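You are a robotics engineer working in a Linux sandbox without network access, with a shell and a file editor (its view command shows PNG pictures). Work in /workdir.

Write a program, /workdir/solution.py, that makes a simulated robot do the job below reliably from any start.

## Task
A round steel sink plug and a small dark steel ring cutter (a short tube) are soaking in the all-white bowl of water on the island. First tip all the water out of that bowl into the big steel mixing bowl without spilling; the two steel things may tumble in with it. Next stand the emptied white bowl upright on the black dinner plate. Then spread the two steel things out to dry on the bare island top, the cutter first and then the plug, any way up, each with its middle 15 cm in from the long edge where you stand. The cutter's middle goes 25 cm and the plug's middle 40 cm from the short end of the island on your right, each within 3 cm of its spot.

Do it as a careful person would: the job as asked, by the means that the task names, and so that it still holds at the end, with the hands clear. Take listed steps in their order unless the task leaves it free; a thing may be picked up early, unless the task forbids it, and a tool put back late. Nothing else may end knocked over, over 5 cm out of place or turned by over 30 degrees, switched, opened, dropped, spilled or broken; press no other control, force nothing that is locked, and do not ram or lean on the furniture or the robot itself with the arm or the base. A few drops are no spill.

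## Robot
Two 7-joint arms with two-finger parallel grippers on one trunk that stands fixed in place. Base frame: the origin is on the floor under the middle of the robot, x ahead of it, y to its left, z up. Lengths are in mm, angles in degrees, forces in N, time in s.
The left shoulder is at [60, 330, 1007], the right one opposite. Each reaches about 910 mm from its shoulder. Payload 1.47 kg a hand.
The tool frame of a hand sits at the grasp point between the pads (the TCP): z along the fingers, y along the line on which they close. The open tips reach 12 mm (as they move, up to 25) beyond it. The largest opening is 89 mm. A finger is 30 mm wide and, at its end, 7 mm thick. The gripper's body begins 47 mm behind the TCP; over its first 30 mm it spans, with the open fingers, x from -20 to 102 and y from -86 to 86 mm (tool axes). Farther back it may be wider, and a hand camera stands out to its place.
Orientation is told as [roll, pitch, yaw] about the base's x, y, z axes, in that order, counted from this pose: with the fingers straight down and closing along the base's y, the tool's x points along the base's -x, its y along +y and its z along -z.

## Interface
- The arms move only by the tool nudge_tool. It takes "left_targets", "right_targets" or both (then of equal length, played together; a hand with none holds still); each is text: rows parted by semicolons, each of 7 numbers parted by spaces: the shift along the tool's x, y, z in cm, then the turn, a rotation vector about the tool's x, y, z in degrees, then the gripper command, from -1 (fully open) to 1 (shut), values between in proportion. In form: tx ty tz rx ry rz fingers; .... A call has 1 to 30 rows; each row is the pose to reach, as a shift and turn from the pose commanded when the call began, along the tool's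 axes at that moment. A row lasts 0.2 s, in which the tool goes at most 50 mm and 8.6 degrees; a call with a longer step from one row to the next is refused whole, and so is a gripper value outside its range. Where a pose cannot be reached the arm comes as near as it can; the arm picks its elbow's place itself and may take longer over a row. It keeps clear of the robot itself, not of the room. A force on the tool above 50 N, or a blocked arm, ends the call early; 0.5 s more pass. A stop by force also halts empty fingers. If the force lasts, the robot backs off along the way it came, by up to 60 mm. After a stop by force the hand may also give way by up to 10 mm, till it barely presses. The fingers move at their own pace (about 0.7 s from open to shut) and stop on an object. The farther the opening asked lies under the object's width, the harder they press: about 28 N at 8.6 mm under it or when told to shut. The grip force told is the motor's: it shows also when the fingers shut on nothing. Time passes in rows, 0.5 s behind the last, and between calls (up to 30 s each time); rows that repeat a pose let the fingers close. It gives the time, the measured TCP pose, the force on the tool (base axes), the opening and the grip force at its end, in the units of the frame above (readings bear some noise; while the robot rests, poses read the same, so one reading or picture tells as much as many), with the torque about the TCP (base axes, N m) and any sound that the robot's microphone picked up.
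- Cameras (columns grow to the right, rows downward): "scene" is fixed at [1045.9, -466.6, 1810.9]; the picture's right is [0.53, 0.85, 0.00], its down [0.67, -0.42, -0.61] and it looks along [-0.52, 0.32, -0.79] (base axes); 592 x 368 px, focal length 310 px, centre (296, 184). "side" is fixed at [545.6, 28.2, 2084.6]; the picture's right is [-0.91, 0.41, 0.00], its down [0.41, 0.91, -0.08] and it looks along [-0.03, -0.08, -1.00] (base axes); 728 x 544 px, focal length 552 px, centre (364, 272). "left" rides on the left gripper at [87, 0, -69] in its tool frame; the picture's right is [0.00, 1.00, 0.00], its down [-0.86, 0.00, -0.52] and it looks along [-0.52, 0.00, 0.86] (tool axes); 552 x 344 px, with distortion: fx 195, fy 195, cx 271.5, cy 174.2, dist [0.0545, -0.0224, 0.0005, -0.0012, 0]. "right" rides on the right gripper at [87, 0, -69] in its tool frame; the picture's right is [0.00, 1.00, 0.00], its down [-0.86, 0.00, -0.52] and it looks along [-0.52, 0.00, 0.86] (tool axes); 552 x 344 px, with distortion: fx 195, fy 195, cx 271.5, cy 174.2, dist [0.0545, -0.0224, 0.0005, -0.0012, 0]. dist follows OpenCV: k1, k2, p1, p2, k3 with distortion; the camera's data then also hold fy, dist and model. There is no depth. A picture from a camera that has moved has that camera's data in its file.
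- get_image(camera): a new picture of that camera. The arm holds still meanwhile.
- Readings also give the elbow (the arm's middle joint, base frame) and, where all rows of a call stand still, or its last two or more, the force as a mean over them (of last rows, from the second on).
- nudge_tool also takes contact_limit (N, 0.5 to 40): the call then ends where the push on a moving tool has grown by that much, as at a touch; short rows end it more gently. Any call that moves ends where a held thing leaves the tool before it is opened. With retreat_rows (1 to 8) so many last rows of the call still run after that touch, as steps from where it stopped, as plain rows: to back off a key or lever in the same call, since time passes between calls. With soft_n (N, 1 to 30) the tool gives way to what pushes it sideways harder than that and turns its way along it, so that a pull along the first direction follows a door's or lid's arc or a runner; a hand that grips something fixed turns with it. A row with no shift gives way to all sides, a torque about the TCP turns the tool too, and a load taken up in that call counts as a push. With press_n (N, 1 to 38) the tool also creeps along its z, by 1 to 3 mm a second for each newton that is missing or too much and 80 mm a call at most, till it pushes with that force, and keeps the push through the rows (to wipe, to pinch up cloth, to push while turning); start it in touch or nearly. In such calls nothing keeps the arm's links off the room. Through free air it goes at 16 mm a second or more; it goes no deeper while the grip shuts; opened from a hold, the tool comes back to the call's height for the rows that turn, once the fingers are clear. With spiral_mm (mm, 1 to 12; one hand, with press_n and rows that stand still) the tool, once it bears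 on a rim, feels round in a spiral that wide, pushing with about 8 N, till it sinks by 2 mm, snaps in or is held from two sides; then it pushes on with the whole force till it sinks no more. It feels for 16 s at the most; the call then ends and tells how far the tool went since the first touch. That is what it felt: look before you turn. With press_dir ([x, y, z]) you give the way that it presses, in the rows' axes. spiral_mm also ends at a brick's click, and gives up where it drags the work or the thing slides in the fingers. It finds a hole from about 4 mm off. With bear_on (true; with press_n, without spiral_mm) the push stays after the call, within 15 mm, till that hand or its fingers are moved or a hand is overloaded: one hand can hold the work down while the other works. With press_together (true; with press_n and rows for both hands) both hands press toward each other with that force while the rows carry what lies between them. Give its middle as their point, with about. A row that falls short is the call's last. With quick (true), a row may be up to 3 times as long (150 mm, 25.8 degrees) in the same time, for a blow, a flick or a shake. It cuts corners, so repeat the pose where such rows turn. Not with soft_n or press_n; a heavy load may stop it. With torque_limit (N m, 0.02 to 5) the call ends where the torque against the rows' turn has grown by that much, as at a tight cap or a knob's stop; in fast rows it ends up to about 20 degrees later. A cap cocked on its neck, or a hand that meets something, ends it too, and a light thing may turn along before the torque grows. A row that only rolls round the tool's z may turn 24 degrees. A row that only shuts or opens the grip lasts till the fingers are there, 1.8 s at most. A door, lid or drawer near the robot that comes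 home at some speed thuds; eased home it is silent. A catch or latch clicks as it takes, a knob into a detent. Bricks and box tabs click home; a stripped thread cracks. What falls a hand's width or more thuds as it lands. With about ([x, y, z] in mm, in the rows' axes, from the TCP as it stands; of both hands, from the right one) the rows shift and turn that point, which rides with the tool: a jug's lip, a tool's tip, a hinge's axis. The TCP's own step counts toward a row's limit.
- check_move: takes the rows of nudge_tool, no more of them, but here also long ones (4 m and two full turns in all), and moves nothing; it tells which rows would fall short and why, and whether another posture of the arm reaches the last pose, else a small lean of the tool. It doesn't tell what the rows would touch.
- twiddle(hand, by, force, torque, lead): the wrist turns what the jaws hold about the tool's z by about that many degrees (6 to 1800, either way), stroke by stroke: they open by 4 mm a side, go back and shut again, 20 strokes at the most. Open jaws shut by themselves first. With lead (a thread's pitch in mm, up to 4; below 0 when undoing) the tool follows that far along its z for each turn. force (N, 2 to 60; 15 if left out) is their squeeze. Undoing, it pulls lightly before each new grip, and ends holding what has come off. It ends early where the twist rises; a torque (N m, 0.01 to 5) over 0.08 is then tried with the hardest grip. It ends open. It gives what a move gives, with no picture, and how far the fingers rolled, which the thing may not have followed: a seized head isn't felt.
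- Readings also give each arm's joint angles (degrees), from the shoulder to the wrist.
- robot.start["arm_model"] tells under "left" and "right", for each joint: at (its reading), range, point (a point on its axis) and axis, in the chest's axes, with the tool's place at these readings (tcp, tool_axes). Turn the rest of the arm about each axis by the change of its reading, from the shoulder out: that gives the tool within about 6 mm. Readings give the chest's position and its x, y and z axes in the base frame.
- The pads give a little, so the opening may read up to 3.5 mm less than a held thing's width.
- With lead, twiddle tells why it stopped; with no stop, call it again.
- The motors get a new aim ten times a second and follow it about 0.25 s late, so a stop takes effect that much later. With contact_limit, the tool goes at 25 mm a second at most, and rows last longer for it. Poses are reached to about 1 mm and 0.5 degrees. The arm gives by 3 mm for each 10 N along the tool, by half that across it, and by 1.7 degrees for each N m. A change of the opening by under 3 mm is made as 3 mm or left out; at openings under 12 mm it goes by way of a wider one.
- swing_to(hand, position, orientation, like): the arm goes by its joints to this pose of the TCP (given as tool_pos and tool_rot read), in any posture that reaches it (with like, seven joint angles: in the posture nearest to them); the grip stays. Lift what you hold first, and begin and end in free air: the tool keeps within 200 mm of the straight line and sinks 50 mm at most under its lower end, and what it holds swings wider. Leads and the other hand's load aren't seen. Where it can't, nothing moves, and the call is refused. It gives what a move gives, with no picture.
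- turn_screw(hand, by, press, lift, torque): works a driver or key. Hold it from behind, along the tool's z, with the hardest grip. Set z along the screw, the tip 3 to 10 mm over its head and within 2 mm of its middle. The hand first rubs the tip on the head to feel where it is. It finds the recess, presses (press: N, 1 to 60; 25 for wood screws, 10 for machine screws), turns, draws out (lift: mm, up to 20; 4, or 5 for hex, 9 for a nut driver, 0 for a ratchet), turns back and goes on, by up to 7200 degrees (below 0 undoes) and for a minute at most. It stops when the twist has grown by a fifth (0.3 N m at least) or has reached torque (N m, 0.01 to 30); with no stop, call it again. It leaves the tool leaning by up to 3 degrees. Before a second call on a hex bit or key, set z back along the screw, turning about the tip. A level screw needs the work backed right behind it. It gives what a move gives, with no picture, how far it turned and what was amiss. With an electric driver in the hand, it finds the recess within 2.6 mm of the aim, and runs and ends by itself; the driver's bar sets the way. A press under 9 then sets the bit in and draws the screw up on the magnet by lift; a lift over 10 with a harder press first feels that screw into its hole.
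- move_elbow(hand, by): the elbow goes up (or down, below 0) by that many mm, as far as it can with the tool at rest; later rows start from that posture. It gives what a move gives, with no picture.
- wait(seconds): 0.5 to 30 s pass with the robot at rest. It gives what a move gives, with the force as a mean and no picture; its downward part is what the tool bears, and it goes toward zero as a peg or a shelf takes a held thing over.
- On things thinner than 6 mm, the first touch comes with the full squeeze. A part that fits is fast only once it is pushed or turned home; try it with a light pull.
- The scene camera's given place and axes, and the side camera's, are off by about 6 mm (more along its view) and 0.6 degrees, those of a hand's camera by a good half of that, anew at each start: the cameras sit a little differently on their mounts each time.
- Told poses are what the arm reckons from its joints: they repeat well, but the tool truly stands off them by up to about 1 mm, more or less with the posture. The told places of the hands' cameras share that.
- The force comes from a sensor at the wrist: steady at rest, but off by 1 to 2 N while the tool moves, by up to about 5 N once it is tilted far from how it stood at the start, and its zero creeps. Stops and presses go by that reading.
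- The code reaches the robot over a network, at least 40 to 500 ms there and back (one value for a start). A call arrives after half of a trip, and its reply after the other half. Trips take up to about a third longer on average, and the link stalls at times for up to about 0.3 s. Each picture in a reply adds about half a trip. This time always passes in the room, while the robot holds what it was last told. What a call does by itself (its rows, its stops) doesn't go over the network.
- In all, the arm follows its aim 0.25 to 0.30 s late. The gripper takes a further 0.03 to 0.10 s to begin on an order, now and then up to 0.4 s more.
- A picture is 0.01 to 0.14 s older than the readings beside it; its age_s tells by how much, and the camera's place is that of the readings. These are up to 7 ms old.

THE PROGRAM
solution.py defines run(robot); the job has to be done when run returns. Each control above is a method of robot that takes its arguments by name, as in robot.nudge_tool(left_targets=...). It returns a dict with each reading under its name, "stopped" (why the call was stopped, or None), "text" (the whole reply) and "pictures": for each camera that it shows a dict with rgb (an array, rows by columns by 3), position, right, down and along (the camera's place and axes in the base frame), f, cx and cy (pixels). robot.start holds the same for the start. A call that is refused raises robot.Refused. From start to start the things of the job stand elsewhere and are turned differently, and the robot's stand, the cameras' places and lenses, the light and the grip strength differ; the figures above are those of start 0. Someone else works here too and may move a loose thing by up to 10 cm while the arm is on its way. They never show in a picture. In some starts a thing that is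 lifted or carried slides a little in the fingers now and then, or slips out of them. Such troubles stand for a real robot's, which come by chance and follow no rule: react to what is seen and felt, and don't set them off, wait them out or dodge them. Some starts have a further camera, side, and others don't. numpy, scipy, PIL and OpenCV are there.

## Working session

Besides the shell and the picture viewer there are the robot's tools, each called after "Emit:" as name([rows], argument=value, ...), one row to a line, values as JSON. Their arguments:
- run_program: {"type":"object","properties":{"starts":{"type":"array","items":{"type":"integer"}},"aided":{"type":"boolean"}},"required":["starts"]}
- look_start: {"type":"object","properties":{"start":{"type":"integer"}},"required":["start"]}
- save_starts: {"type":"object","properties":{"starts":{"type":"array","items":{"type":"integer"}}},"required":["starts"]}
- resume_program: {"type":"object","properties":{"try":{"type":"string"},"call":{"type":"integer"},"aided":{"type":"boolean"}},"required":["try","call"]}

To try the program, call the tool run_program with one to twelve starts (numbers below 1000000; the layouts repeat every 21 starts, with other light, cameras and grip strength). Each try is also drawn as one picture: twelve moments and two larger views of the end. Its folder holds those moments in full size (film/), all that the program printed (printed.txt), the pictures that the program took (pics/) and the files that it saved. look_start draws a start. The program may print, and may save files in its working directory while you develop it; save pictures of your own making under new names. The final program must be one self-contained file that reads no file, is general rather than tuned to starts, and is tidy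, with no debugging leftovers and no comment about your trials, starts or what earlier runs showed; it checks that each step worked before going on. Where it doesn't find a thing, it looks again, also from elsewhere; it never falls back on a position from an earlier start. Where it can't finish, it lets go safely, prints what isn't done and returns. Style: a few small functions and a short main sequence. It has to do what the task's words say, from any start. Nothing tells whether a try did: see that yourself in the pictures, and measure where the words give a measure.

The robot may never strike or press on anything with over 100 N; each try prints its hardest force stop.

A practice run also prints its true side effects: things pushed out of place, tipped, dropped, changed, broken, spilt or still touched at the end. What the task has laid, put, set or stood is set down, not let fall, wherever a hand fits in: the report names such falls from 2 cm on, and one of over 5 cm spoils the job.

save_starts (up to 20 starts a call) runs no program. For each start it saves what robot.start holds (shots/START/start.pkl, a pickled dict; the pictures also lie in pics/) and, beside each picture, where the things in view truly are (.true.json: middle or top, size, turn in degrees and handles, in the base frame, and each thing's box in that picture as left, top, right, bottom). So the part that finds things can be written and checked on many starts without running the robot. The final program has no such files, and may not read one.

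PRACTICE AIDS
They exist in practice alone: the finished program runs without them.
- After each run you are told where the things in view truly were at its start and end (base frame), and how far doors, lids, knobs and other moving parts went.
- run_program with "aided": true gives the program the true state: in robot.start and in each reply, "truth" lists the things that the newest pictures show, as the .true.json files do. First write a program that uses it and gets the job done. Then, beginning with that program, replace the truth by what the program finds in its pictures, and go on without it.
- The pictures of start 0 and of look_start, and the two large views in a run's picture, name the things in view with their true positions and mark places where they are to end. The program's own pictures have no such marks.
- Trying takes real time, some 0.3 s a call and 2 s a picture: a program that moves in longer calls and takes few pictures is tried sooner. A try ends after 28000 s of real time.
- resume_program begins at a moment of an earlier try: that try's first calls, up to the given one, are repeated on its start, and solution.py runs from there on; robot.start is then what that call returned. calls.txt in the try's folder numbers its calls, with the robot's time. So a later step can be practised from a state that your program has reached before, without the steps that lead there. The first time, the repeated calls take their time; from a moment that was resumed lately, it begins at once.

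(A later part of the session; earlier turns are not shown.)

```bash
cd /workdir && sed -n 720,1020p solution.py; ls runs | tail; ls runs/$(ls runs | tail -1)
```

```text
        empty = tipped and bowl_is_empty(arm)
        arm.travel(*pose(0), step=30)
        if empty:
            return mixing
    raise Trouble("the white bowl did not come empty")


def empty_white_bowl(arm, white, mixing):
    for _ in range(4):
        try:
            take_bowl(arm, white)
            return pour(arm, mixing)
        except Slipped:
            white = arm.ahead(170)
    raise Trouble("the white bowl keeps slipping out")


def set_bowl_down(arm, place, floor):
    """Stand the held bowl at a place. At the end of the arm's reach its near edge goes down first."""
    way, beyond = arm.bearing(place), max(0, apart(place, arm.shoulder) - 818)
    tilt = np.clip((beyond - 10) / 5.3, 0, 11)
    foot = at_height(place, floor) - (beyond - 5.3 * tilt) * unit(way)
    p, R = bowl_pose(foot, way, -tilt, (-33, 0, 0))
    arm.travel(p + 25 * UP, R, step=25)
    lower(arm, p[2] - 10)


def watch_plate(arm, near):
    """Bring the held bowl up before the plate; gives the plate's place."""
    for _ in range(3):
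        way = arm.bearing(near)
        arm.travel(*bowl_pose(at_height(near, TOP + 140) - 110 * unit(way), way), step=30)
        before, near = near, locate(arm, PLATE, near, 0.13)
        if apart(before, near) < 40:
            break
    return near


def stand_on_plate(arm, plate):
    bowl = None
    for _ in range(4):
        with suppress(Slipped):
            if bowl is not None:
                take_bowl(arm, bowl, TOP + 6 * (apart(bowl, plate) < 134))
            plate = watch_plate(arm, plate)
            set_bowl_down(arm, plate, TOP + 6)
        bowl = arm.ahead(170)
        leave_bowl(arm)
        for _ in range(2):
            bowl, plate = locate(arm, BOWL_ON_PLATE, bowl, 0.45), locate(arm, PLATE, plate, 0.13)
            if apart(bowl, plate) < 45:
                return
            arm.travel(arm.p - 60 * arm.R[:, 2])
    raise Trouble("the white bowl is not on the plate")


# ---------------------------------------------------------------- the cutter and the plug

def tip_reach(opening):
    return np.sqrt(55 ** 2 - (opening / 2 - 9) ** 2) - 30


def finger_points(opening):
    """Points on the ends of the fingers, in tool axes."""
    return np.array([(x, side * (opening / 2 + out), tip_reach(opening) - back) for x in np.linspace(-15, 15, 5)
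                     for out, back in ((0, 0), (7, 0), (0, 8), (7, 8), (0, 16), (9, 20)) for side in (1, -1)])


def finger_ends(p, R, width):
    return p + np.array([(0, side * (width / 2 + 11), tip_reach(width)) for side in (1, -1)]) @ R.T


def body_points(opening):
    """Points on the knuckles, the gripper's body and its camera, in tool axes."""
    knuckles = [(x, opening / 2 + out, tip_reach(opening) - back)
                for x in (-15, 15) for out, back in ((24, 38), (46, 58))]
    body = [(x, y, z) for x, y in ((-40, 0), (-36, 45), (-18, 62), (18, 62), (36, 45)) for z in range(-80, -180, -14)]
    half = np.array(knuckles + body + [(108, 28, -42), (108, 28, -68), (108, 28, -95), (70, 28, -42)])
    return np.vstack([half, half * (1, -1, 1)])


def way_out(R):
    """The way nearest to straight up that lies in the plane of the pads."""
    return normed(UP - R[:, 1] * R[2, 1])


def over(p, R):
    """Where the hand starts down to a grasp."""
    return at_height(p + 35 * way_out(R), CRUISE - 30)


def grasp_near(name, g, camera, lean, toward, aside, deep):
    """The grasp that comes nearest to a wish: pose, the width held, and how well the pads cover the thing (0 to 1)."""
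    R, axis = attitude(camera, lean, camera + toward), g[3:]
    if name == "cutter" and abs(R[:, 1] @ axis) > 0.7:
        width, y, touch = 30, axis * np.sign(R[:, 1] @ axis), ring(g[:3], axis, 9.5, 8)[0]
    else:
        width, span = (20, (-13, 13)) if name == "cutter" else (19, (15, 21)) if axis[2] > 0 else (68, (-2, 2))
        y, touch = normed(R[:, 1] - axis * (R[:, 1] @ axis)), g[:3] + np.linspace(*span, 7)[:, None] * axis
    z = normed(R[:, 2] - y * (R[:, 2] @ y))
    R = np.column_stack([np.cross(y, z), y, z])
    x, _, z = ((touch - touch.mean(0)) @ R).T
    cover = np.clip(np.minimum(15 - np.abs(x - aside), deep - z) / 8, 0, 1).mean()
    return touch.mean(0) + R @ (aside, 0, deep - tip_reach(width)), R, width, cover


def level_lean(name, g, R):
    """The hand's lean that sets a thing down level from this grasp."""
    down = R.T @ (-UP if name == "cutter" else -g[3:] * np.sign(g[5]))
    return np.degrees(np.arctan2(-down[0], down[2]))


def leans_at(arm, spot):
    """The least and the most that the hand may lean when it sets something down at a spot."""
    return np.clip((apart(spot, arm.shoulder) - 600) / 5, 0, 30), 35


def room_for(name, seen, mixing, p, R, width):
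    """How far the hand stays clear of the ground, the mixing bowl, the other steel thing and the plug's disc."""
    g, inside = seen[name], in_bowl(seen[name], mixing)
    tips = p + np.vstack([finger_points(width + 15), finger_points(width)]) @ R.T
    body = p + body_points(width + 15) @ R.T
    room = [np.min(tips[:, 2] - ground(tips, mixing, inside)) + 1,
            np.min(body[:, 2] - ground(body, mixing, inside, 6 if inside else 22))]
    room += [distance(np.vstack([tips, tips + 14 * way_out(R), body]), other, seen[other]).min() - 1
             for other in seen if other != name]
    if width == 19:
        room.append(np.min((tips - g[:3]) @ g[3:]) - 4)
    return min(room)


def plan_grasp(arm, name, seen, mixing, leans):
    """The fullest grasp that has room, suits the set-down and is unlike the last misses; None if all are blocked."""
    def rated(wish):
        p, R, width, cover = grasp_near(name, seen[name], *wish)
        room, level = room_for(name, seen, mixing, p, R, width), level_lean(name, seen[name], R)
        handy = R[2, 2] < -0.72 and 35 < arm.roll(p, R) < 325 and arm.spans(over(p, R), R)
        merit = 10 * cover + 0.6 * min(room, 3) - 0.05 * abs(level - np.clip(level, *leans)) - 6 * (1 + R[2, 2])
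        merit -= sum(3.5 * np.exp(-apart(finger_ends(p, R, width), miss) / 20).sum() for miss in arm.misses[-6:])
        return merit + 3 * min(room, 0) - 30 * ((room < 0) + (cover < 0.2) + 2 * (not handy)), wish, (p, R, width)

    wishes = RNG.uniform((0, 0, -70, -11, 0), (360, 35, 70, 11, 12), (1500, 5))
    options = sorted(map(rated, wishes), key=lambda option: -option[0])[:12]
    for _ in range(80):
        options = [max(option, rated(option[1] + RNG.normal(size=5) * (6, 3, 12, 1.5, 1)), key=lambda o: o[0])
                   for option in options]
    for merit, _, (p, R, width) in sorted(options, key=lambda option: -option[0]):
        if merit > -10 and arm.reaches((over(p, R), R), (p, R)):
            return p, R, width


def covered(name, seen):
    """Whether this is the cutter, and the plug lies in the way of lifting it."""
    g = seen[name]
    above = g[:3] + np.linspace(-14, 14, 5)[:, None, None] * g[3:] + np.arange(12, 45, 4)[:, None] * UP
    return name == "cutter" and "plug" in seen and distance(above, "plug", seen["plug"]).min() < 6


def pick(arm, p, R, width):
    """Close on a thing and lift it a little; whether it came along."""
    clear = p + 35 * way_out(R)
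    arm.rise(CRUISE - 30)
    arm.opening = width + 15
    arm.travel(over(p, R), R)
    if arm.go(clear, step=20, contact_limit=5):
        if not arm.go(p, step=4, contact_limit=3):
            arm.go(arm.p + 2 * way_out(R))
        if np.linalg.norm(arm.p - p) < 9 and not width - 8 < arm.grip(0) < width + 14:
            arm.grip(width + 15)
        arm.go(clear, step=8)
    if not arm.holds:
        arm.misses.extend(finger_ends(p, R, width))
    return arm.holds


def carry(arm, p, R, mixing):
    """Take a held thing to a pose: low along the bare way from the mixing bowl to there, and high up to that way."""
    way = normed(p[:2] - mixing)
    entry = at_height(mixing + way * min(max((arm.p[:2] - mixing) @ way, 250), apart(p, mixing)), p[2])
    if apart(arm.p, mixing) < 240 or apart(arm.p, entry) > 120:
        arm.rise(CRUISE - 15, 22)
        arm.travel(at_height(entry, CRUISE - 15), R, 28)
        arm.travel(entry, R, 28)
    arm.travel(p, R, 22)


def release(arm):
    """Set the held steel thing down right under the hand."""
    lower(arm, TOP + 15)
    arm.grip(max(arm.read("finger_gap"), 19) + 12)
    arm.travel(arm.p + 40 * UP, step=10)


def shift(arm, name, g, grasp, spot, camera_heading, leans, mixing):
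    """Pick a thing and set it down at a spot; False if it was missed or slipped out."""
    p, R, _ = grasp
    lay = attitude(camera_heading, np.clip(level_lean(name, g, R), *leans))
    with suppress(Slipped):
        if pick(arm, *grasp):
            carry(arm, at_height(spot - lay @ R.T @ (middle(name, g) - p), TOP + 68), lay, mixing)
            release(arm)
            return True
    return False


def move_plug_aside(arm, seen, mixing):
    """Lay the plug across the mixing bowl's floor from the cutter, which is under its raised side if unseen."""
    plug = seen["plug"]
    cutter = seen["cutter"][:2] if "cutter" in seen else plug[:2] - 40 * plug[3:5] * np.sign(plug[5])
    inward, grasp = heading(cutter - mixing), plan_grasp(arm, "plug", seen, mixing, (8, 15))
    spot = at_height(mixing, TOP) - np.clip(58 - apart(cutter, mixing), 26, 35) * unit(inward)
    camera = inward + np.clip(wrap(arm.bearing(mixing) - inward), -55, 55)
    if grasp:
        shift(arm, "plug", plug, grasp, spot, camera, (8, 15), mixing)


def bring(arm, name, last, spot, mixing):
    """Bring a steel thing to its spot from wherever it is; whether it has been set down and seen there."""
    leans, set_down, asides = leans_at(arm, spot), True, 0
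    for _ in range(16):
        seen = search(arm, name, last, mixing, name == "cutter" and in_bowl(last, mixing) and asides < 7)
        if not seen:
            break
        if name in seen:
            last = middle(name, seen[name])
            if set_down and apart(last, spot) < 17:
                return True
        try:
            grasp = name in seen and not covered(name, seen) and plan_grasp(arm, name, seen, mixing, leans)
            if grasp:
                set_down = shift(arm, name, seen[name], grasp, spot, arm.bearing(spot), leans, mixing)
                last = arm.ahead(20)
            elif name == "cutter" and "plug" in seen and in_bowl(seen["plug"], mixing):
                asides += 1
                move_plug_aside(arm, seen, mixing)
        except Trouble:
            if arm.holds:
                raise
            go_home(arm)
    return False


def lay_out(arm, name, last, spot, mixing):
    """Lay a thing on its spot. It may have rolled under the mixing bowl's rim, so that bowl is slid aside at need."""
    if bring(arm, name, last, spot, mixing):
        return
    go_home(arm)
    home, away = watch_mixing_bowl(arm, mixing), normed(mixing - spot[:2])
    mixing[:] = slide(arm, home, home + 120 * away)
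    done = bring(arm, name, home - 70 * away, spot, mixing)
    go_home(arm)
    mixing[:] = slide(arm, mixing, home)
    if not done:
        raise Trouble(f"the {name} is not on its spot")


# ---------------------------------------------------------------- the job

def let_go(arm, bare):
    """Set whatever the hand holds down on a bare place, and take the hand away."""
    with suppress(Slipped):
        if arm.holds and arm.read("finger_gap") < 16.5:
            arm.go(at_height(arm.p, CRUISE + 50), step=20)
            arm.travel(*bowl_pose(at_height(bare, TOP + 150), arm.bearing(bare)), step=20)
            set_bowl_down(arm, bare, TOP)
            leave_bowl(arm)
        elif arm.holds:
            arm.hop(at_height(bare, TOP + 72), attitude(arm.bearing(bare), 15), step=20)
            release(arm)
    go_home(arm)


def run(robot):
    todo = ["empty the white bowl", "stand it on the plate", "lay out the cutter", "lay out the plug"]
    arm, other, white = Arm(robot, "left"), Arm(robot, "right"), None
    try:
        views = [arm.view(robot.start), other.view(robot.start)] + room_views(robot)
        other.swing(*PARKED, [-100, 12, 0, 70, 0, 85, -90])
        go_home(arm)
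        white, plate, mixing, upturned = survey(arm, views)
        corner = find_corner(arm, views, white)
        if upturned:
            mixing = right_mixing_bowl(arm, mixing, corner)
        mixing = empty_white_bowl(arm, white, watch_mixing_bowl(arm, mixing))
        todo.pop(0)
        stand_on_plate(arm, plate)
        todo.pop(0)
        spots = {"cutter": on_island(corner, 150, 250), "plug": on_island(corner, 150, 400)}
        for name, spot in spots.items():
            lay_out(arm, name, mixing, spot, mixing)
            todo.pop(0)
        todo.append("check that the cutter has stayed on its spot")
        lay_out(arm, "cutter", spots["cutter"], spots["cutter"], mixing)
    except (Trouble, robot.Refused) as trouble:
        print(f"Stopped: {trouble}. Not done: {'; '.join(todo)}.")
    try:
        let_go(arm, white)
    except (Trouble, robot.Refused) as trouble:
        print(f"The hand is not clear: {trouble}.")
033_start1013
033_start1014
033_start1015
033_start1016
033_start1017
033_start1018
033_start1019
033_start1020
033_start1021
033_start1022
calls.txt
film
film.png
pics
printed.txt
solution.py
```

```bash
cd /workdir && for d in runs/033_*; do cmp -s $d/solution.py solution.py && s=same || s=DIFF; echo "$d $s calls=$(wc -l < $d/calls.txt) printed=$(wc -c < $d/printed.txt)"; done; head -c 1500 runs/033_start1019/calls.txt; echo; tail -n 5 runs/033_start1019/calls.txt | cut -c1-400; ls runs/033_start1019/film; cat slips.py | head -40
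```

```text
runs/033_start1011 same calls=214 printed=0
runs/033_start1012 same calls=176 printed=0
runs/033_start1013 same calls=220 printed=0
runs/033_start1014 same calls=212 printed=0
runs/033_start1015 same calls=224 printed=0
runs/033_start1016 same calls=216 printed=0
runs/033_start1017 same calls=224 printed=0
runs/033_start1018 same calls=214 printed=0
runs/033_start1019 same calls=342 printed=0
runs/033_start1020 same calls=178 printed=0
runs/033_start1021 same calls=214 printed=0
runs/033_start1022 same calls=176 printed=0
1 0.3 s get_image
2 0.6 s get_image
3 4.5 s swing_to
4 8.1 s swing_to
5 19.2 s check_move
6 25.0 s nudge_tool
7 25.2 s get_image
8 25.4 s check_move
9 27.5 s nudge_tool
10 27.6 s get_image
11 34.3 s check_move
12 41.0 s nudge_tool
13 41.8 s nudge_tool
14 42.0 s get_image
15 42.2 s get_image
16 42.4 s get_image
17 43.3 s check_move
18 45.2 s nudge_tool
19 48.3 s nudge_tool
20 55.0 s nudge_tool
21 56.2 s nudge_tool
22 56.4 s check_move
23 57.2 s nudge_tool
24 57.4 s check_move
25 60.4 s nudge_tool
26 60.8 s get_image
27 61.0 s get_image
28 61.2 s get_image
29 62.0 s check_move
30 68.7 s nudge_tool
31 70.0 s nudge_tool
32 70.1 s check_move
33 74.0 s nudge_tool
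34 78.2 s nudge_tool
35 79.9 s nudge_tool
36 86.6 s nudge_tool
37 87.6 s nudge_tool
38 91.0 s nudge_tool
39 97.7 s nudge_tool
40 104.4 s nudge_tool
41 107.8 s nudge_tool
42 112.7 s nudge_tool
43 113.7 s nudge_tool
44 114.8 s nudge_tool
45 114.9 s check_move
46 117.3 s nudge_tool
47 118.2 s nudge_tool
48 120.7 s nudge_tool
49 122.5 s swing_to
50 122.7 s get_image
51 122.9 s get_image
52 123.1 s get_image
53 128.3 s check_move
54 131.3 s nudge_tool
55 131.4 s get_image
56 131.7 s get_image
57 131.9 s get_image
58 132.9 s check_move
59 133.7 s nudge_tool
60 133.8 s get_image
61 134.1 s get_image
62 134.3 s get_image
63 135.3 s check_move
64 142.0 s nudge_tool
65 145.1 s nudge_tool
66 145.2 s check_move
67 146.7 s nudge_tool
68 146.8 s get_image
69 147.1 s get_image
70 147.3 s get_image
71 147.9 s check_move
72 149.0 s nudge_t
338 555.4 s nudge_tool
339 555.5 s get_image
340 561.0 s nudge_tool
341 566.7 s nudge_tool
342 568.3 s swing_to
00_0s.png
01_41s.png
02_69s.png
03_113s.png
04_142s.png
05_194s.png
06_216s.png
07_285s.png
08_364s.png
09_449s.png
10_506s.png
11_568s.png
import glob,re,sys,numpy as np
for f in sorted(glob.glob('runs/0[12345]*/log.txt')):
    L=open(f).read().split('\n'); name=None
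    for i,l in enumerate(L):
        m=re.search(r'> shift \(\. (\w+)',l)
        if m: name=m[1]
        if '> take_bowl' in l or '> hook_rim' in l: name='bowl'
        if 'left the tool' in l:
            p=[int(x) for x in re.search(r'\[ *(-?\d+) +(-?\d+) +(-?\d+)\]',l).groups()]
            k={'cutter':'C','plug':'G'}.get(name,'W'); q=None
            for l2 in L[i+1:]:
                if re.search(r'> (shift|pick)|END',l2): q=re.search(k+r'(\[[^\]]*\]/\d+)',l2); break
            q=q[1] if q else ''
            d=np.hypot(*(np.array(eval(q.split('/')[0]))[:2]-p[:2])) if q else -1
            print(f[5:-8],l.split()[0],name,p,q,'%.0f'%d,re.search(r'M\[[^\]]*\]',l)[0])
```

View /workdir/runs/033_start1019/film.png

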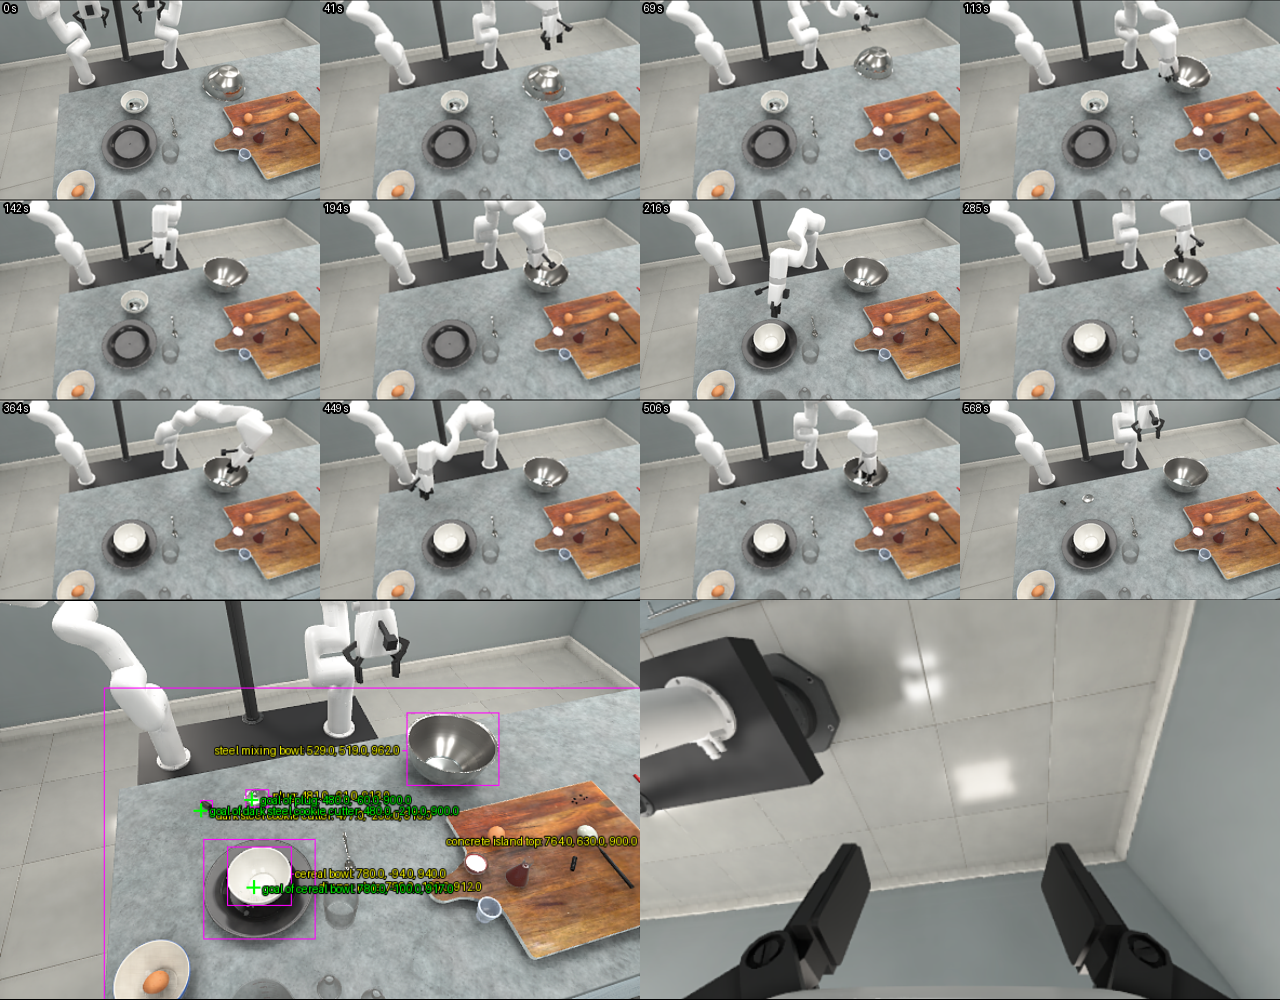

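```bash
cd /workdir && python3 -c "
from PIL import Image, ImageDraw
import glob
ds=sorted(glob.glob('runs/033_*'))
S=Image.new('RGB',(3*560,4*350))
for i,d in enumerate(ds):
    im=Image.open(sorted(glob.glob(d+'/film/*.png'))[-1]).convert('RGB').resize((560,350))
    ImageDraw.Draw(im).text((4,4),d[-4:],fill=(255,255,0))
    S.paste(im,((i%3)*560,(i//3)*350))
S.save('v/ends033.png')
"
```

```text
(no output)
```

View /workdir/v/ends033.png

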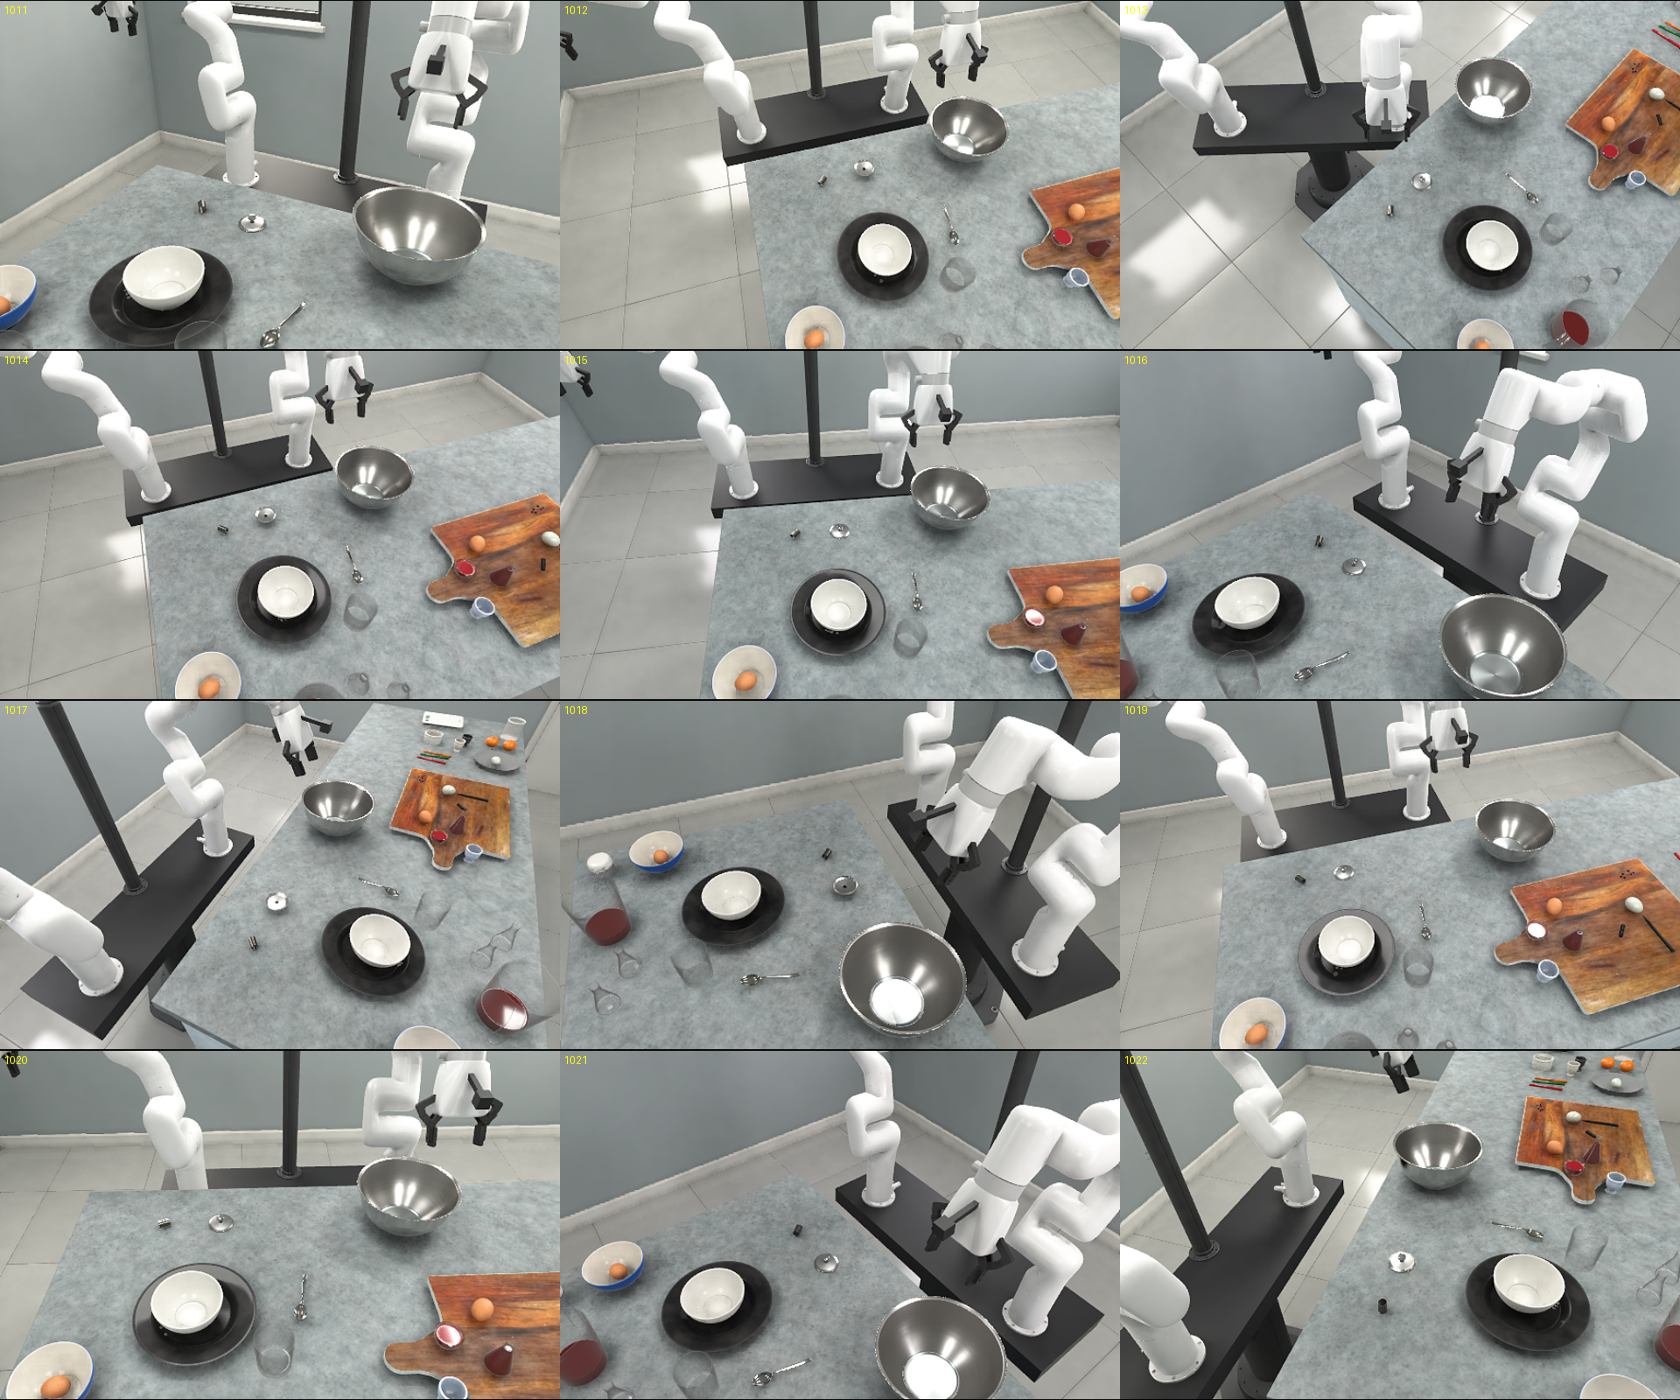

